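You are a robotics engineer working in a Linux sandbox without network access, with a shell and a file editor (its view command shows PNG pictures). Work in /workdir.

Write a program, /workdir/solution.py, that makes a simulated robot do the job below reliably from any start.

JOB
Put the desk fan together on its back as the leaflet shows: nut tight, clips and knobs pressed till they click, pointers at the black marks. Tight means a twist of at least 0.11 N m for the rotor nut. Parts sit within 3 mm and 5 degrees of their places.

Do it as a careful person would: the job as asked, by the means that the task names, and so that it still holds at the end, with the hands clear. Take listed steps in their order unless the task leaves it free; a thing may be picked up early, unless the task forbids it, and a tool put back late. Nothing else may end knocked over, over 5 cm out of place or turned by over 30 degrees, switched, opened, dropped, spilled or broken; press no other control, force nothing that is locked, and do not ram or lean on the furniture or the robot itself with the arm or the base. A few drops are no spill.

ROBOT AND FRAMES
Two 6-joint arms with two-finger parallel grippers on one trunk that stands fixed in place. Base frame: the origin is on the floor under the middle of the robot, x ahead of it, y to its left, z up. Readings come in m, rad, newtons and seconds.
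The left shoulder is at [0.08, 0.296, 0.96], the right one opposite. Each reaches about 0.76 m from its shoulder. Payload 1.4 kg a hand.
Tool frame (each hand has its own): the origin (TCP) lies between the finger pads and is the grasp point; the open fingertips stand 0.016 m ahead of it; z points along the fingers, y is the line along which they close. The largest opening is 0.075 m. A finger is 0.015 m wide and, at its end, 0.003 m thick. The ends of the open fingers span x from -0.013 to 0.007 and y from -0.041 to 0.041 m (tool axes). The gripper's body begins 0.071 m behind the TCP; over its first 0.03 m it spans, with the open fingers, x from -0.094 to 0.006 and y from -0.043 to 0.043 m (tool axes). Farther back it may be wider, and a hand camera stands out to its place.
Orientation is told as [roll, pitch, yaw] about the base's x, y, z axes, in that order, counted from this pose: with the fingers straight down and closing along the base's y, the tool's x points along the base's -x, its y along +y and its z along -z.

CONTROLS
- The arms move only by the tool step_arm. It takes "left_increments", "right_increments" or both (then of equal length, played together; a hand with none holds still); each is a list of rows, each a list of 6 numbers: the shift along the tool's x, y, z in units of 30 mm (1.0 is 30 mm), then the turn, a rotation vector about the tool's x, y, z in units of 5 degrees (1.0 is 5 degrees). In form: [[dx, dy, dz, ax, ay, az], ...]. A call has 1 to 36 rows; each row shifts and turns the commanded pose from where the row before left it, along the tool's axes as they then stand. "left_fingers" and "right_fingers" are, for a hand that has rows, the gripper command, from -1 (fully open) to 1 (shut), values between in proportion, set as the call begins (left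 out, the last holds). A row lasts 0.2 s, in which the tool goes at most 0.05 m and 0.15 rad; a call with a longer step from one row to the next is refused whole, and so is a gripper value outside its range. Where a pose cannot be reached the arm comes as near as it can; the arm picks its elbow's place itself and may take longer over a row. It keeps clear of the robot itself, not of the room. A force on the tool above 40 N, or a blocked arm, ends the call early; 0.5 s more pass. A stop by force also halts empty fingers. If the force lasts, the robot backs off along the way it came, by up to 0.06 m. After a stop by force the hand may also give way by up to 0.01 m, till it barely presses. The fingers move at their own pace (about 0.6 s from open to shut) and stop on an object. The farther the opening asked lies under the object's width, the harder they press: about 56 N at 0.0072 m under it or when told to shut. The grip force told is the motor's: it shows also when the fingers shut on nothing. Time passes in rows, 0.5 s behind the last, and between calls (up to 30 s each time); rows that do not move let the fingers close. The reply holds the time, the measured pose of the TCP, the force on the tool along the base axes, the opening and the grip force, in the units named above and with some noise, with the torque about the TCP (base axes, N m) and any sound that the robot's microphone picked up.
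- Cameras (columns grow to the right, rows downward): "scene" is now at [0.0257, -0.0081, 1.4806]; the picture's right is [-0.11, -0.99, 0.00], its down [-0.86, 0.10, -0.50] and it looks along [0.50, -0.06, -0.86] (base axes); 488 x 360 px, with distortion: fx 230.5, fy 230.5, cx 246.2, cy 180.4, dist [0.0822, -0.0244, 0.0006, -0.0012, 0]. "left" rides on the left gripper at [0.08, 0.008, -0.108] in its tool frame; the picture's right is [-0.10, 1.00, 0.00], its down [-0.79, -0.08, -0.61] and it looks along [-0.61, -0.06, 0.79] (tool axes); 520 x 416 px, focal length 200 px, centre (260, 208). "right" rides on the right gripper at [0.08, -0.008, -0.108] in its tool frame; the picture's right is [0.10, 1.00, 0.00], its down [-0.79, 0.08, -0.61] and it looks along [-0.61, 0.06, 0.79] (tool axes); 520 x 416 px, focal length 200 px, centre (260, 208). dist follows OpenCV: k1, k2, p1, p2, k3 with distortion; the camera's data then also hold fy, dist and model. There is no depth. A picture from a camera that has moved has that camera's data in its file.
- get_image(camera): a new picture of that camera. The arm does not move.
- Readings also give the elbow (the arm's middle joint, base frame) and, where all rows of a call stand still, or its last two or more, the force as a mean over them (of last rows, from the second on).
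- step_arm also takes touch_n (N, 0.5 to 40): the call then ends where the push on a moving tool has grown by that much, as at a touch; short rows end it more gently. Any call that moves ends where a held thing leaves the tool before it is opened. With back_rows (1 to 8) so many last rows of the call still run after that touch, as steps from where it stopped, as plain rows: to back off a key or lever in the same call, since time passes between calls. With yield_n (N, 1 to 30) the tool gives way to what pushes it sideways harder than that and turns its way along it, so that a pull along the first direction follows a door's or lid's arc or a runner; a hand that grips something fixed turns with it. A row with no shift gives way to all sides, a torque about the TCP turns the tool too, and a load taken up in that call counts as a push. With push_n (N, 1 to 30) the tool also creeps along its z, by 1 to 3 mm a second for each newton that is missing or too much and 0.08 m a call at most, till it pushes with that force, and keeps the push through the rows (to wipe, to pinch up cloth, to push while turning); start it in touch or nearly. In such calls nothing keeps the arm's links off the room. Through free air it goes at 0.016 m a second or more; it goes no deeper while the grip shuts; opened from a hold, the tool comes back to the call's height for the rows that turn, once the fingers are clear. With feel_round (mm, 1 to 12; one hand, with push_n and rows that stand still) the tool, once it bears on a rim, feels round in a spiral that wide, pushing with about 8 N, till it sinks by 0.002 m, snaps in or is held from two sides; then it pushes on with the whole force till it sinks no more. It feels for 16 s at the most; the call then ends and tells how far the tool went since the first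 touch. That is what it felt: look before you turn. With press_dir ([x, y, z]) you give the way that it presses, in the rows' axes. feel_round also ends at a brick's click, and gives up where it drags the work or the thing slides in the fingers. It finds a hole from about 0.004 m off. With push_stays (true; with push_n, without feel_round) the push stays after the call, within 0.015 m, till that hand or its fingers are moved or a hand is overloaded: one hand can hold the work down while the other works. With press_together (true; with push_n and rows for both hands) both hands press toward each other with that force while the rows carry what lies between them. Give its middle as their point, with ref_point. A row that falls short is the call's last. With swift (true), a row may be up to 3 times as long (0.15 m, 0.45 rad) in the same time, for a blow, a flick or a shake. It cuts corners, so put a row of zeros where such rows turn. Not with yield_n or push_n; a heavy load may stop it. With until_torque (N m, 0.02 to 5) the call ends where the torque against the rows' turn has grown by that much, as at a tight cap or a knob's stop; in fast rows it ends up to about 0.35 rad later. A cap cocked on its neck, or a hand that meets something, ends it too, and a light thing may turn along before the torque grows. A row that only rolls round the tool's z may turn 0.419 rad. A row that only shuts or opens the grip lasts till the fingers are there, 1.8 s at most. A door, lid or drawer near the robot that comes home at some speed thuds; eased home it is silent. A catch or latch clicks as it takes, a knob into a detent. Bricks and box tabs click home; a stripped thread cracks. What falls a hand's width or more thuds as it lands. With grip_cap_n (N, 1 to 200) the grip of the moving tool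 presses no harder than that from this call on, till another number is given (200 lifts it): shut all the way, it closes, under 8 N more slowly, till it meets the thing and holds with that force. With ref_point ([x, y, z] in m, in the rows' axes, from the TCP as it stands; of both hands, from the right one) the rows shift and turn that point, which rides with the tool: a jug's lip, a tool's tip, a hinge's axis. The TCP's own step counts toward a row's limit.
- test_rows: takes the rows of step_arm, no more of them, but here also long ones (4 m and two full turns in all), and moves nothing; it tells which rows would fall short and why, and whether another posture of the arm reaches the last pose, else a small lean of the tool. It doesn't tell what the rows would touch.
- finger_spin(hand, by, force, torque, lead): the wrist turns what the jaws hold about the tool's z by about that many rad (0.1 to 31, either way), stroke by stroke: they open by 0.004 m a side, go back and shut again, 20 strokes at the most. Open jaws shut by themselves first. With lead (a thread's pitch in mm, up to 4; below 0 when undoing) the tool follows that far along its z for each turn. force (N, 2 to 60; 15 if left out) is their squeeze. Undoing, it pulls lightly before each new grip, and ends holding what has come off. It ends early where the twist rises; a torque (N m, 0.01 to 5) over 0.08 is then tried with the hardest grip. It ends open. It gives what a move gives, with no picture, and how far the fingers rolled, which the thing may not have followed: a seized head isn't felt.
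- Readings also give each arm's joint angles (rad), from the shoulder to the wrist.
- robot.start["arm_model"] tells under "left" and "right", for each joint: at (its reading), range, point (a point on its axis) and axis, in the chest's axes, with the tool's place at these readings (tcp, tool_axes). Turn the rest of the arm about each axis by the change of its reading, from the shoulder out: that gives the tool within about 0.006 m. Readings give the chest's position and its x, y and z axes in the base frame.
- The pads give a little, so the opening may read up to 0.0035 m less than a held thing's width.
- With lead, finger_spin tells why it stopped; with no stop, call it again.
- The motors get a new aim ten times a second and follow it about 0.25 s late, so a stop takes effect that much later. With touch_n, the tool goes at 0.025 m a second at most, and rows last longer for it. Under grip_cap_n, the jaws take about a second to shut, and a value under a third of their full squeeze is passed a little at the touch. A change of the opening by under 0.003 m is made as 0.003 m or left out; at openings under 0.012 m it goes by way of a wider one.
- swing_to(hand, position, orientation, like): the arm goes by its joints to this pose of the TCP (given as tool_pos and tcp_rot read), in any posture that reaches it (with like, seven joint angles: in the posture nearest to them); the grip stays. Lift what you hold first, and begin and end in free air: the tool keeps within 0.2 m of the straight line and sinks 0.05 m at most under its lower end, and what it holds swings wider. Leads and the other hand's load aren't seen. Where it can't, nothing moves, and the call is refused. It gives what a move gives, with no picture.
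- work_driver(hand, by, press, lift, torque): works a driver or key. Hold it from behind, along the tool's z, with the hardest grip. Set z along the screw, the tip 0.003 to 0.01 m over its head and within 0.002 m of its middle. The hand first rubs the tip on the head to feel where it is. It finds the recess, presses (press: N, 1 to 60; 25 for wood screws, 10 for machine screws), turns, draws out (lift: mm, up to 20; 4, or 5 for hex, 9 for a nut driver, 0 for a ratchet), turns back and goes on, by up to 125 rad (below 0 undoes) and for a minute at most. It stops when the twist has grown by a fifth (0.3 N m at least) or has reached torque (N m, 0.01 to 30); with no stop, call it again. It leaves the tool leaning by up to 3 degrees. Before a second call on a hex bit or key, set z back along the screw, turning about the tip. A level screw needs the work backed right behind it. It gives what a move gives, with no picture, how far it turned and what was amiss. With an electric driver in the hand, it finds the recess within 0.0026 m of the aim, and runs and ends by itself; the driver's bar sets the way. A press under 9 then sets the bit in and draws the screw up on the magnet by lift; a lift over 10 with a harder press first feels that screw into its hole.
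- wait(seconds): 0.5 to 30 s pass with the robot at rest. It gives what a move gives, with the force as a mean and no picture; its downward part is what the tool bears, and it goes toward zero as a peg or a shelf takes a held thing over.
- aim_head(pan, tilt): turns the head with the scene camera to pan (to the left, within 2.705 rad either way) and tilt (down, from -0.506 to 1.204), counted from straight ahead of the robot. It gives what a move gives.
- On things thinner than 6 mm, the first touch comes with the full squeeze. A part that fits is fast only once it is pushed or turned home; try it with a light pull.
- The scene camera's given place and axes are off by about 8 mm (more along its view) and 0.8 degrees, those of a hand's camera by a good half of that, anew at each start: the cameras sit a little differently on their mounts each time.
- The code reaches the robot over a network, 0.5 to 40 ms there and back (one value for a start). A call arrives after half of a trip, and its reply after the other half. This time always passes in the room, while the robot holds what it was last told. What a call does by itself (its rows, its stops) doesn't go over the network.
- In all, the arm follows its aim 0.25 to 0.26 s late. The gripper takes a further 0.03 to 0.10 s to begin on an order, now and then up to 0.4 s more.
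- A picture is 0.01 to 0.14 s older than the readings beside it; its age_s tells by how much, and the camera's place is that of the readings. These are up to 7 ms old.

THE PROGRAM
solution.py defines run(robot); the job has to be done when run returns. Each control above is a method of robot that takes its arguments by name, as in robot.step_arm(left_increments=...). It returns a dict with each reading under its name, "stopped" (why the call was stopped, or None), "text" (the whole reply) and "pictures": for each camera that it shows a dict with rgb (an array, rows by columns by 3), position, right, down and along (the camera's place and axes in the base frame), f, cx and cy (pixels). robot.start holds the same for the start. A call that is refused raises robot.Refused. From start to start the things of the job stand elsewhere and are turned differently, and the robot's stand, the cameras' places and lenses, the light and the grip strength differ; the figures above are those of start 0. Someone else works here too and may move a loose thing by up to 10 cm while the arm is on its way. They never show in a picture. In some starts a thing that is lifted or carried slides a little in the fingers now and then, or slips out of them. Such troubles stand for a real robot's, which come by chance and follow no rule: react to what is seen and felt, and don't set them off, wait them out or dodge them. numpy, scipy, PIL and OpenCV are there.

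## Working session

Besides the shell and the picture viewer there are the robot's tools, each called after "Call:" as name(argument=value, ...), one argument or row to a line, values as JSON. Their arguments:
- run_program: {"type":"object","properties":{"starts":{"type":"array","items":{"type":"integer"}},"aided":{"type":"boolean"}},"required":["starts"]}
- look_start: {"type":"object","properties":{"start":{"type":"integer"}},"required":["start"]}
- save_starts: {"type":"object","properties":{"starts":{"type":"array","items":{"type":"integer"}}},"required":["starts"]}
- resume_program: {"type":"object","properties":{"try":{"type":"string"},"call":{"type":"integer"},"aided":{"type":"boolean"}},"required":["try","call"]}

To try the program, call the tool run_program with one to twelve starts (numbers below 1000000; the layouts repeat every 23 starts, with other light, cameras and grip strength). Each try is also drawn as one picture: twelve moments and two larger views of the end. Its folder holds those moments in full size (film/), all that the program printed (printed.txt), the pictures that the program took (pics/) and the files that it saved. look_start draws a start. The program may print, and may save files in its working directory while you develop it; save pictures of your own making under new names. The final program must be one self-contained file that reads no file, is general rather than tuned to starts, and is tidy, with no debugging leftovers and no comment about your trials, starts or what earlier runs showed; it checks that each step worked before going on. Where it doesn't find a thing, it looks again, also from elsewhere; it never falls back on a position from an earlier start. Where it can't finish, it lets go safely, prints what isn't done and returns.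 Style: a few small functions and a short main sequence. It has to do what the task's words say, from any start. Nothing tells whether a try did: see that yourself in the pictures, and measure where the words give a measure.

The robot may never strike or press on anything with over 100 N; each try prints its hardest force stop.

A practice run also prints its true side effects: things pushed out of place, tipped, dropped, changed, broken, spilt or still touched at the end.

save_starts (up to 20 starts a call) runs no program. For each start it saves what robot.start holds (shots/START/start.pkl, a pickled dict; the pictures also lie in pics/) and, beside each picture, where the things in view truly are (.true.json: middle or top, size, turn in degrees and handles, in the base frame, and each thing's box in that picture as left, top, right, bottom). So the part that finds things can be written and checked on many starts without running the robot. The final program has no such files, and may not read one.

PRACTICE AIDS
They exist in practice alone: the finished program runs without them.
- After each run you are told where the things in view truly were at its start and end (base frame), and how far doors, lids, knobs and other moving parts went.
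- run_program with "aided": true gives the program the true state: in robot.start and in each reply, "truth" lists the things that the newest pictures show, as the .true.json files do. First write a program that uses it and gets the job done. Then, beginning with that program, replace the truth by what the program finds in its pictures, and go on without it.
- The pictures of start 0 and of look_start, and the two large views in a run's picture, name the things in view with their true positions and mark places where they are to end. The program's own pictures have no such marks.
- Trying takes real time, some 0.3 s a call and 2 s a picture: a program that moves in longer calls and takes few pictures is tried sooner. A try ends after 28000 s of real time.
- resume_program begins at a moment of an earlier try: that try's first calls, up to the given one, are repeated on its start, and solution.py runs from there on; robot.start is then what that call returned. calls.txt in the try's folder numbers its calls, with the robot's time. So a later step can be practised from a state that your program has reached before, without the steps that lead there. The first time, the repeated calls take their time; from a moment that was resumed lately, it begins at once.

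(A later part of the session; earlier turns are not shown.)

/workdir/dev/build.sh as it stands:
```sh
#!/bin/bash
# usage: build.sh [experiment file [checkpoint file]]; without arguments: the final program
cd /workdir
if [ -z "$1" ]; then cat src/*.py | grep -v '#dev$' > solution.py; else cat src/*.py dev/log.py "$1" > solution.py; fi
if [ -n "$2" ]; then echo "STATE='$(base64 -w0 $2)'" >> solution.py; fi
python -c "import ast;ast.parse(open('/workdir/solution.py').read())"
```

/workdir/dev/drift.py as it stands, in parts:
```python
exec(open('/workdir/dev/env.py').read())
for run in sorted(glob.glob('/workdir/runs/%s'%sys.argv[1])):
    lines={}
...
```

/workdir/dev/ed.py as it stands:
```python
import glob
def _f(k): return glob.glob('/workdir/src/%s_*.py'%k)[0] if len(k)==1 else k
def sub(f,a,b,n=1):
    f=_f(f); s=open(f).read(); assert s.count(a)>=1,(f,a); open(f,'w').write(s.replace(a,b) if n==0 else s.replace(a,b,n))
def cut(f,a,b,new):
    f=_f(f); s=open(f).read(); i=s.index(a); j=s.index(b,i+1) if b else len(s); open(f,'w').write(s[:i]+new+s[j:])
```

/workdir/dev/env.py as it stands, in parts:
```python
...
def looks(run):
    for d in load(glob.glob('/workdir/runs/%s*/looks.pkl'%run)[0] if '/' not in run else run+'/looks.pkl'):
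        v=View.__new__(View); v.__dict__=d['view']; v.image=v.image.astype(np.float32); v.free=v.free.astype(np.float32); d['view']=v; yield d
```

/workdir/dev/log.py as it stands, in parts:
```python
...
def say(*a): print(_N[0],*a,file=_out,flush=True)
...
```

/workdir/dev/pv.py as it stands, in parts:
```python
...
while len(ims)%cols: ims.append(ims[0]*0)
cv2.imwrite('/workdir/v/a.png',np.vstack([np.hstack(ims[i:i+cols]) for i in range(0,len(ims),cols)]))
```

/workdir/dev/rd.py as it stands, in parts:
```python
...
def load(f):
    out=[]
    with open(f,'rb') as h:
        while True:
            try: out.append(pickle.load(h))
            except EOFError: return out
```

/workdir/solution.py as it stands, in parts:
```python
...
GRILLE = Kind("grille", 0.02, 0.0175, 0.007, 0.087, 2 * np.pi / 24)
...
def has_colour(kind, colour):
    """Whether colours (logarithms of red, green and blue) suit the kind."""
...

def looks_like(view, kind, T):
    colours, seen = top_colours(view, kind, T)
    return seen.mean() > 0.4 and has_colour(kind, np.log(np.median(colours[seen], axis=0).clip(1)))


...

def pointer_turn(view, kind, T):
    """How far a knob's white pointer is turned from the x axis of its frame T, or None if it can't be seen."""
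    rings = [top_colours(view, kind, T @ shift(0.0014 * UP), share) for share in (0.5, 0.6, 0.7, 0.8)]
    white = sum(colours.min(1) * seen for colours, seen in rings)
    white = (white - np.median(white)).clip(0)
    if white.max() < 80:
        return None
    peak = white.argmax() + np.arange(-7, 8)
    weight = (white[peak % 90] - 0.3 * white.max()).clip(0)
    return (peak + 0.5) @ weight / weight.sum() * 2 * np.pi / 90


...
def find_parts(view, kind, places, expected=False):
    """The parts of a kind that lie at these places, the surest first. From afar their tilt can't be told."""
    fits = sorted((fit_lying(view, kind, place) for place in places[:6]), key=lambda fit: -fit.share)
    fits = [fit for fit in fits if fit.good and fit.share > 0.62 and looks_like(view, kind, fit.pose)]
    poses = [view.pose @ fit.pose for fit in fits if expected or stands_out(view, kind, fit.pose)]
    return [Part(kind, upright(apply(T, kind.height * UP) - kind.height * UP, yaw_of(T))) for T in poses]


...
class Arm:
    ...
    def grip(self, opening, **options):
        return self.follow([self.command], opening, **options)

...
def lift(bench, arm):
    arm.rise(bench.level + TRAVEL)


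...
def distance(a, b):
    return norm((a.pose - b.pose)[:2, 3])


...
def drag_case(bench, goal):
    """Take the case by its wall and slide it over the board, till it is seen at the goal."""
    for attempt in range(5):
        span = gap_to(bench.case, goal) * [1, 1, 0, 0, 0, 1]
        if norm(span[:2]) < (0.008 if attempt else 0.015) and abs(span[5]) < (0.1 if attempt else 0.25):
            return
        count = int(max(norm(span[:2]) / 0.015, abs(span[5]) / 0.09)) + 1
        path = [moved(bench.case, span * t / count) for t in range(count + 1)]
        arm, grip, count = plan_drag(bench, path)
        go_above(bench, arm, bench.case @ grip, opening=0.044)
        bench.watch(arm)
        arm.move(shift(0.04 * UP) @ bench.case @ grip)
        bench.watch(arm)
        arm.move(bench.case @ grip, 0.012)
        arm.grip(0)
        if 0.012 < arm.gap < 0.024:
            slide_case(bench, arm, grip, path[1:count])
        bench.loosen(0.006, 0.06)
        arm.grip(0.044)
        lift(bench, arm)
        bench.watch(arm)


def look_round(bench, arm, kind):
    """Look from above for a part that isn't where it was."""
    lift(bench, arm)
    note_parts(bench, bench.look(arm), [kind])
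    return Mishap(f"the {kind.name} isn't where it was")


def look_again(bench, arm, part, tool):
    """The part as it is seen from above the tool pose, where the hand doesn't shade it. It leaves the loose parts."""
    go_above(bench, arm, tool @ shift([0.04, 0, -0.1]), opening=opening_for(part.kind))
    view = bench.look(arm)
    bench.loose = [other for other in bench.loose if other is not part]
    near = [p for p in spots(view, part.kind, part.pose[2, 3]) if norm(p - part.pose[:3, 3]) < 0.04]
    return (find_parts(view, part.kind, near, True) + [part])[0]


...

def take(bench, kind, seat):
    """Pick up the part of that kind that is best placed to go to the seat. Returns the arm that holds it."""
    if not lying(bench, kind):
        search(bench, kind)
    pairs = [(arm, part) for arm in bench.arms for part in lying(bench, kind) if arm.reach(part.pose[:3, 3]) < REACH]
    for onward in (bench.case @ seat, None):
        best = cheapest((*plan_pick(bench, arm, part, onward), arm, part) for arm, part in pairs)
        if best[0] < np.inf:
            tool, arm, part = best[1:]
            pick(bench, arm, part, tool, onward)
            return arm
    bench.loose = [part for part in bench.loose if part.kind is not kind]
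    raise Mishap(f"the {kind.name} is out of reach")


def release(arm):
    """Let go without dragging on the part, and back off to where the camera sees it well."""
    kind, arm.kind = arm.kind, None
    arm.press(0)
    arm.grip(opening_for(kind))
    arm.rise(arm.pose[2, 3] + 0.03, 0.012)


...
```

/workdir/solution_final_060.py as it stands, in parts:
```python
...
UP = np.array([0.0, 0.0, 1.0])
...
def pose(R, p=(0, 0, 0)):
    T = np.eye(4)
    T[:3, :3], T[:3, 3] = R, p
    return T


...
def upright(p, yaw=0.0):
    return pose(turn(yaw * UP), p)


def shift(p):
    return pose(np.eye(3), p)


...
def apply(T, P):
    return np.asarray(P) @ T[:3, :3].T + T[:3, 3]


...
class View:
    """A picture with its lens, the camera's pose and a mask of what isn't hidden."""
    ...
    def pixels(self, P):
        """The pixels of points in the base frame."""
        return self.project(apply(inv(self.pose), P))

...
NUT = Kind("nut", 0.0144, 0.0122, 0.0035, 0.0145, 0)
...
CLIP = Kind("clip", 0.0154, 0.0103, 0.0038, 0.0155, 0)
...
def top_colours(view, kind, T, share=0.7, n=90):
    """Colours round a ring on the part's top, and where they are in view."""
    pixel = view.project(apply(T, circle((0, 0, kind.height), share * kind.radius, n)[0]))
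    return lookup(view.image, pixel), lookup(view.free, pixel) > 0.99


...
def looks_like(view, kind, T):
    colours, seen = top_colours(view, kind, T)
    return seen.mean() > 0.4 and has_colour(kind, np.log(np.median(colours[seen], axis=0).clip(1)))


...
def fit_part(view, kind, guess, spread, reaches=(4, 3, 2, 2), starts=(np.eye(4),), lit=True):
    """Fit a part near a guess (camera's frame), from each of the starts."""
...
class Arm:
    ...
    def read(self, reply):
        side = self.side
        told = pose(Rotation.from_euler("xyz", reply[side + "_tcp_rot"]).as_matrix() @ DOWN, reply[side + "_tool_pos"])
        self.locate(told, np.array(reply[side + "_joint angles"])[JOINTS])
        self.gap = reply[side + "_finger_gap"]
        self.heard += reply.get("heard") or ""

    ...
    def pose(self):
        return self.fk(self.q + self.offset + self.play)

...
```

```bash
cd /workdir && cat src/b_vision.py; cut -c1-100 runs/060_start4602/calls.txt | sed -n 60,150p
```

```text
# ---- Fitting edge models to pictures ----

# Weights of red, green and blue that make a colour stand out.
LIGHT = np.array([0.3, 0.4, 0.3])
MINT = np.array([-0.7, 1.0, -0.3])
BLUE = np.array([-0.9, -0.1, 0.7])
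ANY = np.zeros(3)


def chroma(image):
    """Red against green, blue against green and brightness, all as logarithms."""
    a = np.log(cv2.GaussianBlur(image, (0, 0), 1.0).clip(1))
    return a[..., 0] - a[..., 1], a[..., 2] - a[..., 1], a[..., 1]


def white_balance(image):
    """Gains that bring the grey table, the beige board and the mint case to their colours."""
    u, v, y = chroma(image)
    lit = y > np.log(55)
    count = np.histogram2d(u[lit], v[lit], 140, [[-0.7, 0.7]] * 2)[0].astype(np.float32)
    count = np.log(cv2.GaussianBlur(count, (0, 0), 2.0) + 0.5)
    near = cv2.dilate(count, np.ones((7, 7)))
    score = count + np.roll(near, (-8, 16), (0, 1)) + np.roll(near, (21, 11), (0, 1))
    i, j = np.unravel_index(score.argmax(), score.shape)
    return np.exp([0.695 - i / 100, 0, 0.695 - j / 100]).astype(np.float32)


def lookup(image, pixels):
    grid = pixels.reshape(len(pixels), -1, 2).clip(-1e4, 1e4).astype(np.float32)
    return cv2.remap(image, grid, None, cv2.INTER_LINEAR).reshape(pixels.shape[:-1] + image.shape[2:])


class View:
    """A picture with its lens, the camera's pose and a mask of what isn't hidden."""

    def __init__(self, picture, gains=1.0):
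        self.image = picture["rgb"].astype(np.float32) * gains
        self.focal = np.array([picture["f"], picture.get("fy", picture["f"])])
        self.centre = np.array([picture["cx"], picture["cy"]]) - 0.5
        self.dist = picture.get("dist", np.zeros(5))
        axes = np.array([picture["right"], picture["down"], picture["along"]]).T
        self.pose = pose(turn(angle(axes)), picture["position"])
        self.free = np.ones(self.image.shape[:2], np.float32)

    def project(self, X):
        """The pixels of points in the camera's frame."""
        x = X[..., :2] / np.maximum(X[..., 2:], 1e-3)
        r = (x * x).sum(-1, keepdims=True).clip(0, 2.5)
        return x * (1 + self.dist[0] * r + self.dist[1] * r * r) * self.focal + self.centre

    def pixels(self, P):
        """The pixels of points in the base frame."""
        return self.project(apply(inv(self.pose), P))

    def hide(self, X):
        cv2.fillPoly(self.free, [self.project(X).clip(-2000, 2000).round().astype(np.int32)], 0.0)

    def without(self, P):
        """A copy in which the body that these points (base frame) span is hidden too."""
        other = copy.copy(self)
        X = apply(inv(self.pose), P)
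        X[:, 2] = X[:, 2].clip(0.01)
        outline = cv2.convexHull(self.project(X).clip(-9000, 9000).astype(np.int32))
        other.free = cv2.fillPoly(self.free.copy(), [outline], 0.0)
        return other


def edges(points, outward, colour, along=None, line=False):
    """Rows of point, outward direction, tangent, colour inside less outside, and thin line or step."""
    n = len(points)
    along = np.cross(UP, outward) if along is None else along
    return np.hstack([np.broadcast_to(a, (n, np.shape(a)[-1])) for a in (points, outward, along, colour, [line])])


def circle(centre, radius, n):
    a = (np.arange(n) + 0.5) * 2 * np.pi / n
    outward = np.c_[np.cos(a), np.sin(a), 0 * a]
    return np.asarray(centre) + radius * outward, outward


def silhouette(points, outward, profile, eye, colour):
    """The outline of an upright prism whose side is given as (inset, height) pairs."""
    options = np.stack([points - outward * inset + UP * z for inset, z in profile], 1)
    sight = options - eye
    outermost = np.arctan2(np.einsum("ijk,ik->ij", sight, outward), -sight[..., 2]).argmax(1)
    return edges(options[np.arange(len(points)), outermost], outward, colour)


def cylinder(centre, radius, bottom, top, eye, colour, n=32, m=4):
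    """The outline of an upright cylinder."""
    points, outward = circle((*centre, 0), radius, n)
    found = [silhouette(points, outward, [(0, bottom), (0, top)], eye, colour)]
    sight = eye[:2] - centre
    for side in (1, -1):
        a = np.arctan2(sight[1], sight[0]) + side * np.arccos(min(radius / norm(sight), 0.99))
        out = np.array([np.cos(a), np.sin(a), 0])
        heights = bottom + (top - bottom) * (np.arange(m) + 0.5) / m
        found.append(edges(np.r_[centre, 0] + radius * out + np.outer(heights, UP), out, colour, UP))
    return np.vstack(found)


def normals(view, X, outward, along):
    """Edge points as the picture has them: pixel, tangent and outward normal."""
    pixel = view.project(X)
    t = view.project(X + 1e-4 * along) - pixel
    t /= norm(t, axis=1, keepdims=True) + 1e-12
    n = np.c_[t[:, 1], -t[:, 0]]
    out = view.project(X + 1e-4 * outward) - pixel
    return pixel, t, n * np.where((n * out).sum(1) < 0, -1, 1)[:, None]


def edge_response(colours, E):
    """How much each place along the rows of colours looks like the step or the line that its edge should make."""
    x = np.arange(-6, 7) / 2
    step = -x * np.exp(-x * x / 1.6)
    line = np.exp(-x * x / 2.4) * (1 - x * x / 1.2)
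    line -= line.mean()
    kernels = np.where(E[:, 12:] > 0, line / line.clip(0).sum(), step / step.clip(0).sum())
    colours = colours * np.sqrt(120 / colours.mean((1, 2), keepdims=True).clip(30, 120))
    change = np.einsum("ijkl,il->ijk", sliding_window_view(colours, 13, axis=1), kernels)
    return np.where(E[:, 9:12].any(1)[:, None], np.einsum("ijk,ik->ij", change, E[:, 9:12]), 0.6 * norm(change, axis=2))


def trace(view, T, E, reach):
    """Seek each edge of E across its expected place: pixel, normal, contrast and whether it is in view."""
    X = apply(T, E[:, :3])
    pixel, t, n = normals(view, X, E[:, 3:6] @ T[:3, :3].T, E[:, 6:9] @ T[:3, :3].T)
    steps = np.arange(-reach - 3, reach + 3.01, 0.5)
    across = pixel[:, None] + steps[:, None] * n[:, None]
    response = edge_response(sum(lookup(view.image, across + k * t[:, None]) for k in (-1, 0, 1)) / 3, E)
    clear = sliding_window_view(lookup(view.free, across)[:, 3:-3], 7, axis=1).min(2) > 0.99
    steps = steps[6:-6]
    k = (response * clear * np.exp(-0.5 * (steps / reach) ** 2)).argmax(1).clip(1, len(steps) - 2)
    i = np.arange(len(E))
    a, b, c = response[i, k - 1], response[i, k], response[i, k + 1]
    offset = steps[k] + 0.5 * ((a - c) / np.minimum(2 * (a - 2 * b + c), -1e-6)).clip(-1, 1)
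    seen = (X[:, 2] > 0.02) & clear[:, len(steps) // 2]
    peak = seen & clear[i, k] & (b > 4) & (np.maximum(a, c) < 1.1 * b)
    return pixel + offset[:, None] * n, n, b * peak, seen


class Fit:
    """The pose of a thing in the camera's frame, from its edges and a guess with the given spread.

    count and share tell how many of the edge points were found where the pose has them.
    """

    def __init__(self, view, guess, model, spread, reaches=(10, 6, 3, 2), start=None):
        T = guess if start is None else start
        prior = inv(spread) if np.ndim(spread) == 2 else np.diag(np.asarray(spread, float) ** -2)
        for reach in reaches:
            E = model(inv(T)[:3, 3])
            pixel, n, contrast, seen = trace(view, T, E, reach)
            for k in range(5):
                X = apply(T, E[:, :3])
                miss = ((view.project(X) - pixel) * n).sum(1)
                depth = X[:, 2:].clip(0.02)
                slope = n * view.focal / depth
                g = np.c_[slope, -(slope * X[:, :2]).sum(1, keepdims=True) / depth] @ T[:3, :3]
                J = np.c_[g, np.cross(E[:, :3], g)]
                scale = max(0.5, reach / 2 * 0.65 ** k)
                weight = (np.minimum(contrast / 12, 1) / (1 + (miss / scale) ** 2) / max(scale, 0.7)) ** 2
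                self.information = J.T @ (J * weight[:, None])
                pull = J.T @ (weight * miss) + prior @ twist(inv(guess) @ T)
                T = T @ nudge(-np.linalg.solve(self.information + prior, pull))
        self.pose = T
        self.edges, self.hit = E, (contrast > 0) & (np.abs(miss) < 0.8)  #dev
        self.count = np.sum((contrast > 0) & (np.abs(miss) < 0.8))
        self.share = self.count / max(seen.sum(), 1)
60 87.7 s step_arm
61 88.9 s step_arm
62 88.9 s get_image
63 91.4 s step_arm
64 93.3 s step_arm
65 93.3 s get_image
66 95.8 s step_arm
67 98.2 s step_arm
68 98.2 s get_image
69 100.0 s step_arm
70 100.0 s get_image
71 102.1 s step_arm
72 102.8 s step_arm
73 102.8 s get_image
74 107.1 s step_arm
75 107.2 s get_image
76 108.6 s step_arm
77 110.8 s step_arm
78 110.8 s get_image
79 112.6 s step_arm
80 114.0 s step_arm
81 115.6 s step_arm
82 119.8 s step_arm
83 119.8 s get_image
84 120.8 s step_arm
85 120.8 s get_image
86 121.8 s step_arm
87 121.8 s get_image
88 122.6 s step_arm
89 122.6 s get_image
90 123.3 s step_arm
91 123.3 s get_image
92 124.9 s step_arm
93 126.0 s step_arm
94 126.1 s get_image
95 127.3 s step_arm
96 128.2 s step_arm
97 128.2 s get_image
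98 129.0 s step_arm
99 129.0 s get_image
100 129.8 s step_arm
101 129.8 s get_image
102 131.4 s step_arm
103 132.5 s step_arm
104 132.5 s get_image
105 133.7 s step_arm
106 134.9 s step_arm
107 134.9 s get_image
108 136.1 s step_arm
109 137.2 s step_arm
110 137.2 s get_image
111 138.1 s step_arm
112 138.2 s get_image
113 139.1 s step_arm
114 139.1 s get_image
115 140.5 s step_arm
116 141.7 s step_arm
117 141.7 s get_image
118 145.7 s step_arm
119 146.8 s step_arm
120 147.5 s step_arm
121 148.8 s step_arm
122 150.9 s step_arm
123 158.1 s step_arm
124 158.8 s swing_to
125 162.1 s step_arm
126 163.1 s step_arm
127 168.6 s step_arm
128 168.7 s get_image
129 170.4 s step_arm
130 171.2 s step_arm
131 171.9 s step_arm
132 172.8 s step_arm
133 173.9 s step_arm
134 185.3 s step_arm
135 186.4 s step_arm
136 187.3 s step_arm
137 188.9 s step_arm
138 194.6 s step_arm
139 200.2 s step_arm
140 200.2 s get_image
141 201.4 s step_arm
142 202.1 s step_arm
143 203.6 s step_arm
144 203.6 s get_image
145 210.9 s step_arm
146 216.5 s step_arm
147 216.5 s get_image
148 217.6 s step_arm
149 218.4 s step_arm
150 220.0 s step_arm
```

```bash
cd /workdir && cat > dev/pp.py <<'EOF'
# usage: pp.py run cols scale n1 n2 ...: pictures from a run's pics folder, upright
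import sys,cv2,numpy as np,glob
run=sorted(glob.glob('/workdir/runs/%s'%sys.argv[1]))[-1]; cols,sc=int(sys.argv[2]),float(sys.argv[3]); ims=[]
for n in sys.argv[4:]:
    f=glob.glob(run+'/pics/%03d_*.png'%int(n))[0]; im=cv2.imread(f)
    im=cv2.resize(im if 'scene' in f else np.ascontiguousarray(im[::-1,::-1]),(int(520*sc),int(416*sc)),interpolation=cv2.INTER_AREA); cv2.putText(im,n,(3,14),0,0.5,(0,255,255),1); ims.append(im)
while len(ims)%cols: ims.append(ims[0]*0)
cv2.imwrite('/workdir/v/a.png',np.vstack([np.hstack(ims[i:i+cols]) for i in range(0,len(ims),cols)]))
EOF
python dev/pp.py 060_start4602 3 0.9 20 23 82 85 88 91 94 100 103
```

```text
(no output)
```

View /workdir/v/a.png

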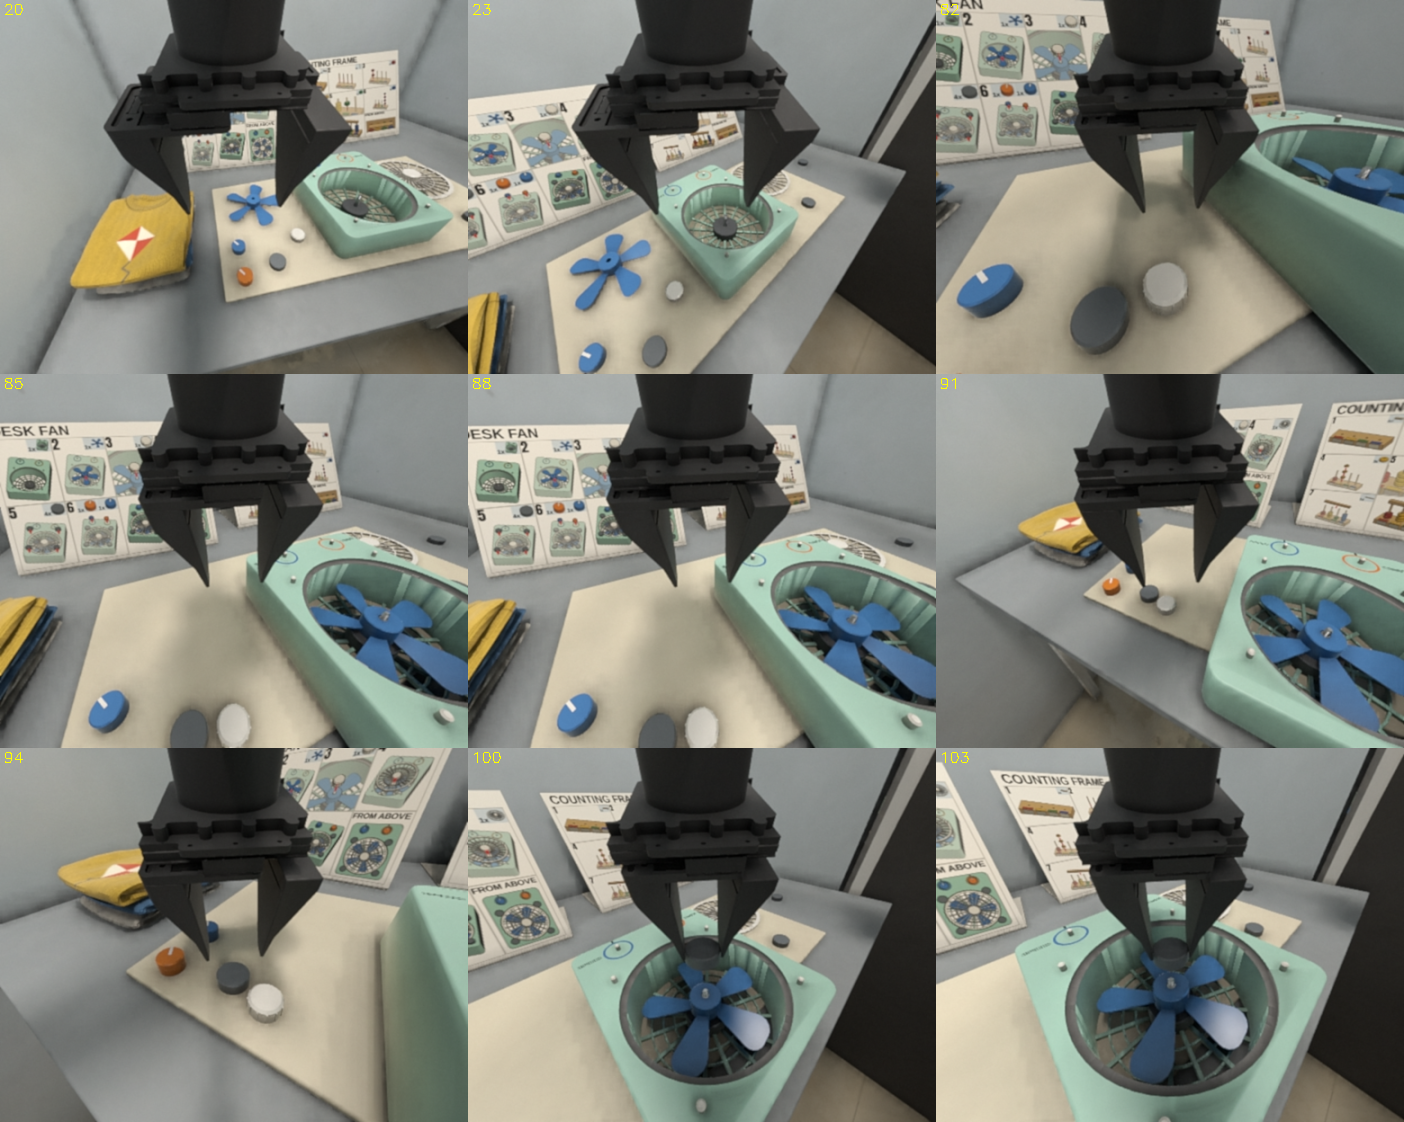

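```bash
cd /workdir && ls -la runs/*/looks.pkl | awk '{s+=$5; n++} END {print n, s/1e9}'; ls runs/*/looks.pkl | tr '\n' ' ' | cut -c1-2500; echo; cat dev/rd.py; cat dev/base.py | head -30; nproc; python - <<'EOF'
import glob,re,collections,numpy as np
G=collections.defaultdict(list)
for f in glob.glob('/workdir/runs/0[3-5]*/dbg.txt'):
    k=None
    for l in open(f):
        m=re.match(r'\d+ pick (.*?) (left|right) ',l)
        if m: k=m.group(1)
        m=re.match(r'\d+\s+gap ([\d.]+)',l)
        if m and k: G[k].append(float(m.group(1))*1000)
for k,v in G.items(): print(k,len(v),np.percentile(v,[0,2,10,50,90,98,100]).round(1))
EOF
```

```text
67 10.5679
runs/020_start2/looks.pkl runs/021_start2/looks.pkl runs/022_start2/looks.pkl runs/023_start2/looks.pkl runs/024_start2/looks.pkl runs/025_start2/looks.pkl runs/026_start2/looks.pkl runs/027_start2/looks.pkl runs/028_start1/looks.pkl runs/029_start1/looks.pkl runs/030_start1/looks.pkl runs/031_start1/looks.pkl runs/032_start0/looks.pkl runs/032_start13/looks.pkl runs/032_start3/looks.pkl runs/032_start6/looks.pkl runs/033_start10/looks.pkl runs/033_start11/looks.pkl runs/033_start12/looks.pkl runs/033_start4/looks.pkl runs/033_start5/looks.pkl runs/033_start7/looks.pkl runs/033_start8/looks.pkl runs/033_start9/looks.pkl runs/034_start10/looks.pkl runs/035_start10/looks.pkl runs/036_start10/looks.pkl runs/037_start10/looks.pkl runs/037_start14/looks.pkl runs/037_start15/looks.pkl runs/037_start16/looks.pkl runs/037_start17/looks.pkl runs/037_start18/looks.pkl runs/037_start19/looks.pkl runs/037_start5/looks.pkl runs/038_start10/looks.pkl runs/038_start14/looks.pkl runs/038_start23/looks.pkl runs/038_start24/looks.pkl runs/038_start25/looks.pkl runs/038_start26/looks.pkl runs/038_start27/looks.pkl runs/038_start28/looks.pkl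 runs/038_start29/looks.pkl runs/038_start30/looks.pkl runs/038_start31/looks.pkl runs/038_start32/looks.pkl runs/039_start31/looks.pkl runs/040_start33/looks.pkl runs/040_start34/looks.pkl runs/040_start35/looks.pkl runs/040_start36/looks.pkl runs/040_start37/looks.pkl runs/040_start38/looks.pkl runs/040_start39/looks.pkl runs/040_start40/looks.pkl runs/040_start41/looks.pkl runs/040_start42/looks.pkl runs/040_start46/looks.pkl runs/040_start47/looks.pkl runs/041_start48/looks.pkl runs/041_start49/looks.pkl runs/041_start50/looks.pkl runs/041_start51/looks.pkl runs/045_start999983/looks.pkl runs/058_start35/looks.pkl runs/059_start35/looks.pkl 

import pickle
def load(f):
    out=[]
    with open(f,'rb') as h:
        while True:
            try: out.append(pickle.load(h))
            except EOFError: return out
import numpy as np, cv2, pickle, time
from scipy.spatial.transform import Rotation as Rot
from scipy.optimize import least_squares
DOWN = np.diag([-1.0, 1.0, -1.0])
def rpy2R(rpy): return Rot.from_euler('xyz', rpy).as_matrix() @ DOWN
def R2rpy(R): return Rot.from_matrix(R @ DOWN).as_euler('xyz')
def att(yaw, tilt, spin=0.0):
    "tool leaning forward by tilt along heading yaw, then turned about own axis (deg)"
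    return Rot.from_euler('ZYZ', [yaw, -tilt, spin], degrees=True).as_matrix() @ DOWN
class Kin:
    def __init__(s, start, hand):
        m = start['arm_model'][hand]
        s.at=np.array(m['at']); s.rng=np.array(m['range']); s.pt=np.array(m['point']); s.ax=np.array(m['axis'])
        s.tcp=np.array(m['tcp']); s.R=np.array(m['tool_axes']).T
        u,_,v=np.linalg.svd(s.R); s.R=u@v
        s.c=np.array(start['chest position']); s.idx=[0,1,3,4,5,6]
    def fk(s,q):
        p=s.tcp.copy(); R=s.R.copy()
        for i in s.idx[::-1]:
            r=Rot.from_rotvec(s.ax[i]/np.linalg.norm(s.ax[i])*(q[i]-s.at[i])).as_matrix()
            p=s.pt[i]+r@(p-s.pt[i]); R=r@R
        return p+s.c,R
    def ik(s,p,R,q0=None):
        q=np.array(s.at if q0 is None else q0,float)
        def f(x):
            q[s.idx]=x; a,b=s.fk(q)
            return np.r_[a-p,0.2*Rot.from_matrix(b@R.T).as_rotvec()]
        lo,hi=s.rng[s.idx].T
        r=least_squares(f,np.clip(q[s.idx],lo+1e-3,hi-1e-3),bounds=(lo,hi))
        q[s.idx]=r.x
2
rotor 52 [33.1 33.2 33.3 33.8 34.5 34.7 34.8]
nut 51 [26.  26.  26.1 26.5 26.7 26.9 26.9]
grille 51 [37.7 37.7 37.8 38.4 38.6 38.7 38.7]
clip 215 [28.8 29.  29.2 29.6 29.8 30.  31. ]
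blue knob 48 [26.  26.1 26.4 26.7 26.9 26.9 26.9]
orange knob 44 [26.2 26.2 26.4 26.6 26.8 26.9 26.9]
```

```bash
cd /workdir && cat > dev/shade.py <<'EOF'
import sys,glob,pickle,numpy as np
sys.path.insert(0,'/workdir/dev'); from rd import load
exec(open('/workdir/solution_final_060.py').read())
out=[]
runs=sorted(glob.glob('/workdir/runs/0[34][0-9]_*/looks.pkl'))[int(sys.argv[1])::2]
for f in runs:
    for d in load(f):
        T=d['truth']
        if not T or d['kind']: continue
        c=[x for x in T if 'case' in x['name']]
        if not c: continue
        W=upright(np.r_[c[0]['centre'][:2],0.748],np.radians(c[0]['yaw']+90))@shift([-0.025,0,0])
        v=View.__new__(View); v.__dict__.update(d['view']); v.image=v.image.astype(np.float32); v.free=v.free.astype(np.float32)
        for x in T:
            kind={'rotor nut':NUT,'grille clip':CLIP}.get(x['name'])
            if kind is None or 'centre' not in x or x['centre'][2]>0.77: continue
            p=apply(d['case']@inv(W),np.array(x['centre'])-UP*(0.007 if kind is NUT else 0.006))
            dist=norm(p-v.pose[:3,3])
            if dist>0.45: continue
            px=v.pixels(p)
            if not(10<px[0]<510 and 10<px[1]<406): continue
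            fit=fit_part(v,kind,inv(v.pose)@shift(p),[0.006,0.006,0.004,0.01,0.01,0.001],(8,5,3,2,2))
            if not(fit.good and fit.share>0.62 and looks_like(v,kind,fit.pose)): continue
            top,seen=top_colours(v,kind,fit.pose); ar,free=top_colours(v,kind,fit.pose,1.6)
            if not free.any(): continue
            tool=d['tool'][:3,3]
            out.append((f.split('/')[-2],d['n'],kind.name,dist,norm((tool-p)[:2]),tool[2]-p[2],x['centre'][2],np.median(top[seen],0),np.median(ar[free],0),np.divide(*np.percentile(top[seen,1],[75,25]))))
pickle.dump(out,open('/workdir/v/shade%s.pkl'%sys.argv[1],'wb'))
EOF
(python dev/shade.py 0 & python dev/shade.py 1; wait) 2>&1 | tail -5
python - <<'EOF'
import pickle,numpy as np
O=sum((pickle.load(open('/workdir/v/shade%d.pkl'%i,'rb')) for i in (0,1)),[])
for k in ('nut','clip'):
    for name,sel in (('last',lambda o:o[4]<0.02 and o[5]<0.06),('near',lambda o:not(o[4]<0.02 and o[5]<0.06) and o[3]<0.3),('far',lambda o:o[3]>=0.3)):
        for surf,s2 in (('board',lambda o:o[6]>0.7505),('table',lambda o:o[6]<=0.7505)):
            r=np.array([o[7][2]/o[8][2] for o in O if o[2]==k and sel(o) and s2(o)])
            if len(r): print(k,name,surf,len(r),np.percentile(r,[0,1,5,25,50,75,95,99,100]).round(2))
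EOF
```

```text
nut last board 53 [1.28 1.29 1.32 1.37 1.4  1.46 1.52 1.55 1.58]
nut near board 152 [1.02 1.13 1.18 1.34 1.4  1.42 1.48 1.55 2.04]
nut far board 115 [1.32 1.32 1.35 1.38 1.4  1.43 1.5  1.53 1.55]
clip last board 166 [0.62 0.62 0.65 0.69 0.74 0.79 0.86 0.91 1.11]
clip last table 19 [0.75 0.75 0.76 0.82 0.86 0.87 0.94 0.95 0.95]
clip near board 933 [0.56 0.6  0.64 0.68 0.71 0.74 0.79 0.82 1.73]
clip near table 104 [0.7  0.77 0.79 0.84 0.86 0.89 0.93 0.94 0.94]
clip far board 689 [0.6  0.62 0.64 0.67 0.72 0.76 0.84 0.86 1.78]
clip far table 160 [0.79 0.82 0.83 0.84 0.85 0.86 0.89 0.93 0.93]
```

```bash
cd /workdir && python - <<'EOF'
import pickle,numpy as np
O=sum((pickle.load(open('/workdir/v/shade%d.pkl'%i,'rb')) for i in (0,1)),[])
for o in O:
    r=o[7][2]/o[8][2]
    if (o[2]=='clip' and r>0.96) or (o[2]=='nut' and r<1.16): print(o[:3],np.round(o[3:7],3),o[7].round(),o[8].round(),round(r,2),round(o[9],2))
EOF
cat src/f_plan.py
```

```text
('033_start8', 69, 'nut') [0.256 0.076 0.13  0.755] [132. 130. 123.] [129. 121. 106.] 1.15 1.07
('033_start8', 72, 'nut') [0.258 0.077 0.132 0.755] [135. 133. 126.] [137. 125. 110.] 1.15 1.06
('037_start5', 62, 'nut') [0.199 0.054 0.045 0.755] [100. 100.  95.] [111. 107.  93.] 1.02 1.13
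('041_start48', 489, 'clip') [0.29  0.103 0.133 0.754] [85. 87. 88.] [53. 60. 51.] 1.73 1.04
('041_start48', 492, 'clip') [0.163 0.006 0.05  0.754] [41. 46. 45.] [42. 49. 41.] 1.11 1.12
('037_start15', 64, 'nut') [0.207 0.067 0.044 0.755] [84. 84. 80.] [86. 82. 72.] 1.11 1.19
('037_start17', 293, 'clip') [0.45  0.358 0.137 0.754] [86. 84. 80.] [42. 48. 45.] 1.78 2.45
('041_start51', 464, 'clip') [0.283 0.097 0.135 0.754] [92. 94. 96.] [121. 111.  98.] 0.98 1.09


# ---- Choosing grips ----

GRIP_POINT = np.array([0.0, 0.0, 0.009])


def grip_pose(kind, heading, tilt):
    """The tool's pose when it holds a part that stands at the origin."""
    R = attitude(heading, tilt)
    return pose(R, np.r_[-(R @ GRIP_POINT)[:2], kind.grip - (R @ [0.006, 0, TIP])[2]])


def opening_for(kind):
    return 2 * kind.radius + 0.014


def hand_points(gap):
    """Points that outline the fingers, the gripper's body and its camera, in the tool's frame."""
    front = np.interp(-FINGER_BACK[:, 2], [*-FINGER_FRONT[:, 2], 0.071], [*FINGER_FRONT[:, 0], -0.094])
    finger = np.vstack([np.c_[FINGER_BACK[:, 0] * (1 - t) + front * t, FINGER_BACK[:, 1:]] for t in (0, 0.5, 1)])
    body = [[x, 0.043, -0.071] for x in (-0.094, -0.044, 0.006)]
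    camera = [[0.08 + x, 0.03, -0.108 + z] for x in (-0.02, 0.02) for z in (-0.02, 0.02)]
    half = np.vstack([finger + [0, gap / 2, 0], body, camera])
    return np.vstack([half, half * [1, -1, 1]])


def beside_case(P):
    """How far points in the case's frame lie outside its outline."""
    return norm((np.abs(P[..., :2] - [0.025, 0]) - [0.108, 0.083]).clip(0), axis=-1) - 0.017


def clearance(bench, points, ignore=None):
    """How far each point is from the case and the loose parts."""
    local = apply(inv(bench.case), points)
    distance = np.maximum(np.maximum(beside_case(local), WELL - norm(local[:, :2], axis=1)), local[:, 2] - CASE_TOP)
    for part in bench.loose:
        if part is not ignore:
            offset = points - part.pose[:3, 3]
            beside, above = norm(offset[:, :2], axis=1) - part.kind.extent, offset[:, 2] - part.kind.height
            distance = np.minimum(distance, np.maximum(beside, above))
    return distance


def cheapest(options):
    return min(options, key=lambda option: option[0], default=(np.inf, None))


def awkwardness(bench, arm, T, gap, ignore=None):
    """A cost of working at the tool pose T: tight room, joints near their limits, and a turned wrist."""
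    room = clearance(bench, apply(T, hand_points(gap)), ignore).min()
    if room < -0.002 or arm.solve(T, 0.03) is None:
        return np.inf
    return arm.strain(shift(0.03 * UP) @ T) + 0.3 * arm.swerve(T) ** 2 + 3 * (1 - min(room / 0.008, 1)) ** 2


def plan_place(bench, arm, kind, held, seat):
    """The cost and the pose of the best way to bring a held part to its seat."""
    options = []
    for yaw in np.arange(0, 6.28, kind.period or np.pi / 12):
        T = seat @ spin(yaw)
        if abs(arm.swerve(T @ inv(held))) < 1.5:
            off_mark = abs(wrap(yaw)) if kind in KNOBS else 0
            options.append((awkwardness(bench, arm, T @ inv(held), opening_for(kind)) + 0.4 * off_mark, T))
    return cheapest(options)


def plan_pick(bench, arm, part, seat=None):
    """The cost and the best tool pose for taking a part so that it can go on to its seat (with None: in any way)."""
    kind, options = part.kind, []
    widest = 96 if seat is None else 48
    headings = arm.bearing(part.pose[:3, 3]) + np.radians(np.arange(-widest, widest + 1, 12))
    lean = norm(part.pose[:2, 2])
    base = part.pose @ upright(0.006 * lean * UP, -yaw_of(part.pose))
    for tilt in np.radians(np.arange(0, 42, 4)):
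        tools = [base @ grip_pose(kind, heading, tilt) for heading in headings]
        costs = [awkwardness(bench, arm, T, opening_for(kind), part) + 4 * tilt ** 2 for T in tools]
        for i in np.argsort(costs)[:7 if kind is ROTOR or kind in KNOBS else 1]:
            if costs[i] < cheapest(options)[0]:
                onward = 0 if seat is None else plan_place(bench, arm, kind, inv(tools[i]) @ part.pose, seat)[0]
                options.append((costs[i] + onward, tools[i]))
    return cheapest(options)


def plan_put_aside(bench, arm):
    """A free and flat place on the board for the held part, if possible in both arms' reach."""
    kind, options = arm.kind, []
    yaw = yaw_of(arm.pose @ arm.held) - arm.bearing(arm.pose[:3, 3]) - arm.swerve(arm.pose)
    xs, ys = np.arange(-0.11 + kind.extent, 0.08, 0.03), np.arange(-0.3 + kind.extent, 0.3 - kind.extent, 0.03)
    for x, y in product(xs, ys):
        place = np.r_[bench.home[:2, 3] + [x, y], bench.level]
        room = clearance(bench, place + hull(kind) * [1, 1, 0]).min()
        if room > 0.015 and norm(place[:2] - bench.case[:2, 3]) > 0.12:
            T = upright(place, yaw + arm.bearing(place))
            reach = max(other.reach(place) for other in bench.arms)
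            options.append((awkwardness(bench, arm, T @ inv(arm.held), opening_for(kind)) + 15 * reach, T))
    return cheapest(options)


def plan_drag(bench, path):
    """The arm and the grip on the case's wall that carry it farthest along a path, and how many poses that is."""
    options = []
    for arm in bench.arms:
        for side, across, tilt in product((1, 2, 3), (1, -1), (0.1, 0.25, 0.4, 0.52)):
            grip = spin(side * np.pi / 2) @ pose(attitude(across * np.pi / 2, tilt), (0.0915, 0, CASE_TOP - 0.006))
            strains = list(takewhile(np.isfinite, (arm.strain(T @ grip) for T in path)))
            if len(strains) > 1 and arm.strain(shift(0.04 * UP) @ path[0] @ grip) < np.inf:
                options.append((max(strains) + tilt - len(strains), arm, grip, len(strains)))
    if not options:
        raise Trouble("the case is out of reach")
    return cheapest(options)[1:]


def easy(arm, T):
    """Whether the arm can work at the tool pose T and back off from it."""
    return max(arm.strain(T), arm.strain(shift(0.03 * UP) @ T)) < 0.8


def plan_turning(bench, kind, place, enough):
    """The arm, its tilt and the headings (clockwise) through which it can best turn a part that sits at the place."""
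    options = []
    for arm, tilt in product(bench.arms, np.radians([3, 10, 17, 24, 31, 38])):
        sides = [arm.bearing(place) + way * np.arange(0.06, enough / 2, 0.12) for way in (1, -1)]
        before, after = (list(takewhile(lambda h: easy(arm, shift(place) @ grip_pose(kind, h, tilt)), headings))
                         for headings in sides)
        if before and after:
            options.append((8 * tilt - len(before + after), arm, tilt, before[::-1] + after))
    if not options:
        raise Trouble(f"the {kind.name} is out of reach")
    return cheapest(options)[1:]
```

```bash
cd /workdir && python - <<'EOF'
exec(open('dev/ed.py').read())
cut('c','def looks_like(','def pointer_turn(','''def lightness(view, kind, T):
    """How light the part's top is against what it lies on."""
    top, seen = top_colours(view, kind, T)
    around, free = top_colours(view, kind, T, 1.6)
    return np.median(top[seen, 2]) / np.median(around[free, 2]) if free.any() else 1.0


def looks_like(view, kind, T):
    """Whether the part's top has the kind's colour. The nut differs from a clip only by being light."""
    top, seen = top_colours(view, kind, T)
    coloured = seen.mean() > 0.4 and has_colour(kind, np.log(np.median(top[seen], axis=0).clip(1)))
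    return coloured and (kind is not NUT or lightness(view, kind, T) > 1.03)


def stands_out(view, kind, T):
    """Whether the part's top is plain and, if grey or white, darker or lighter than what it lies on."""
    top, seen = top_colours(view, kind, T)
    plain, ratio = np.divide(*np.percentile(top[seen, 1], [75, 25])) < 1.2, lightness(view, kind, T)
    return plain and (ratio < 0.97 if kind is CLIP else ratio > 1.03 if kind is GRILLE else True)


''')
sub('g','''    return (find_parts(view, part.kind, near, True) + [part])[0]
''','''    return min(find_parts(view, part.kind, near, True), key=lambda other: distance(other, part) > 0.018, default=part)


def take_hold(bench, arm, part):
    """Shut the fingers on a part and lift it, if it has the right width. A clip is a little wider than the nut."""
    arm.grip(0)
    arm.kind, arm.held = part.kind, inv(arm.pose) @ part.pose
    say("  gap", arm.gap, arm.force)  #dev
    if not arm.holds or (part.kind is NUT and arm.gap > NUT.radius + CLIP.radius - 0.002):
        release(arm)
        raise look_round(bench, arm, part.kind)
    arm.held[1, 3] = 0
    lift(bench, arm)
''')
cut('g','''    arm.grip(0)
    arm.kind, arm.held = kind, inv(arm.pose) @ part.pose''','def take(','''    take_hold(bench, arm, part)


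''')
EOF
dev/build.sh && python dev/lint.py && diff solution_final_060.py solution.py
```

```text
long engage 24
long tighten_nut 29
undefined set()
0 long lines of 1621
431a432,438
> def lightness(view, kind, T):
>     """How light the part's top is against what it lies on."""
>     top, seen = top_colours(view, kind, T)
>     around, free = top_colours(view, kind, T, 1.6)
>     return np.median(top[seen, 2]) / np.median(around[free, 2]) if free.any() else 1.0
> 
> 
433,434c440,443
<     colours, seen = top_colours(view, kind, T)
<     return seen.mean() > 0.4 and has_colour(kind, np.log(np.median(colours[seen], axis=0).clip(1)))
---
>     """Whether the part's top has the kind's colour. The nut differs from a clip only by being light."""
>     top, seen = top_colours(view, kind, T)
>     coloured = seen.mean() > 0.4 and has_colour(kind, np.log(np.median(top[seen], axis=0).clip(1)))
>     return coloured and (kind is not NUT or lightness(view, kind, T) > 1.03)
440,443c449,450
<     around, free = top_colours(view, kind, T, 1.6)
<     ratio = np.median(top[seen, 2]) / np.median(around[free, 2]) if free.any() else 1.0
<     plain = np.divide(*np.percentile(top[seen, 1], [75, 25])) < 1.2
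<     return plain and (ratio < 0.97 if kind is CLIP else ratio > 1.03 if kind in (NUT, GRILLE) else True)
---
>     plain, ratio = np.divide(*np.percentile(top[seen, 1], [75, 25])) < 1.2, lightness(view, kind, T)
>     return plain and (ratio < 0.97 if kind is CLIP else ratio > 1.03 if kind is GRILLE else True)
1158c1165,1176
<     return (find_parts(view, part.kind, near, True) + [part])[0]
---
>     return min(find_parts(view, part.kind, near, True), key=lambda other: distance(other, part) > 0.018, default=part)
> 
> 
> def take_hold(bench, arm, part):
>     """Shut the fingers on a part and lift it, if it has the right width. A clip is a little wider than the nut."""
>     arm.grip(0)
>     arm.kind, arm.held = part.kind, inv(arm.pose) @ part.pose
>     if not arm.holds or (part.kind is NUT and arm.gap > NUT.radius + CLIP.radius - 0.002):
>         release(arm)
>         raise look_round(bench, arm, part.kind)
>     arm.held[1, 3] = 0
>     lift(bench, arm)
1179,1182c1197
<     arm.grip(0)
<     arm.kind, arm.held = kind, inv(arm.pose) @ part.pose
<     arm.held[1, 3] = 0
<     lift(bench, arm)
---
>     take_hold(bench, arm, part)
```

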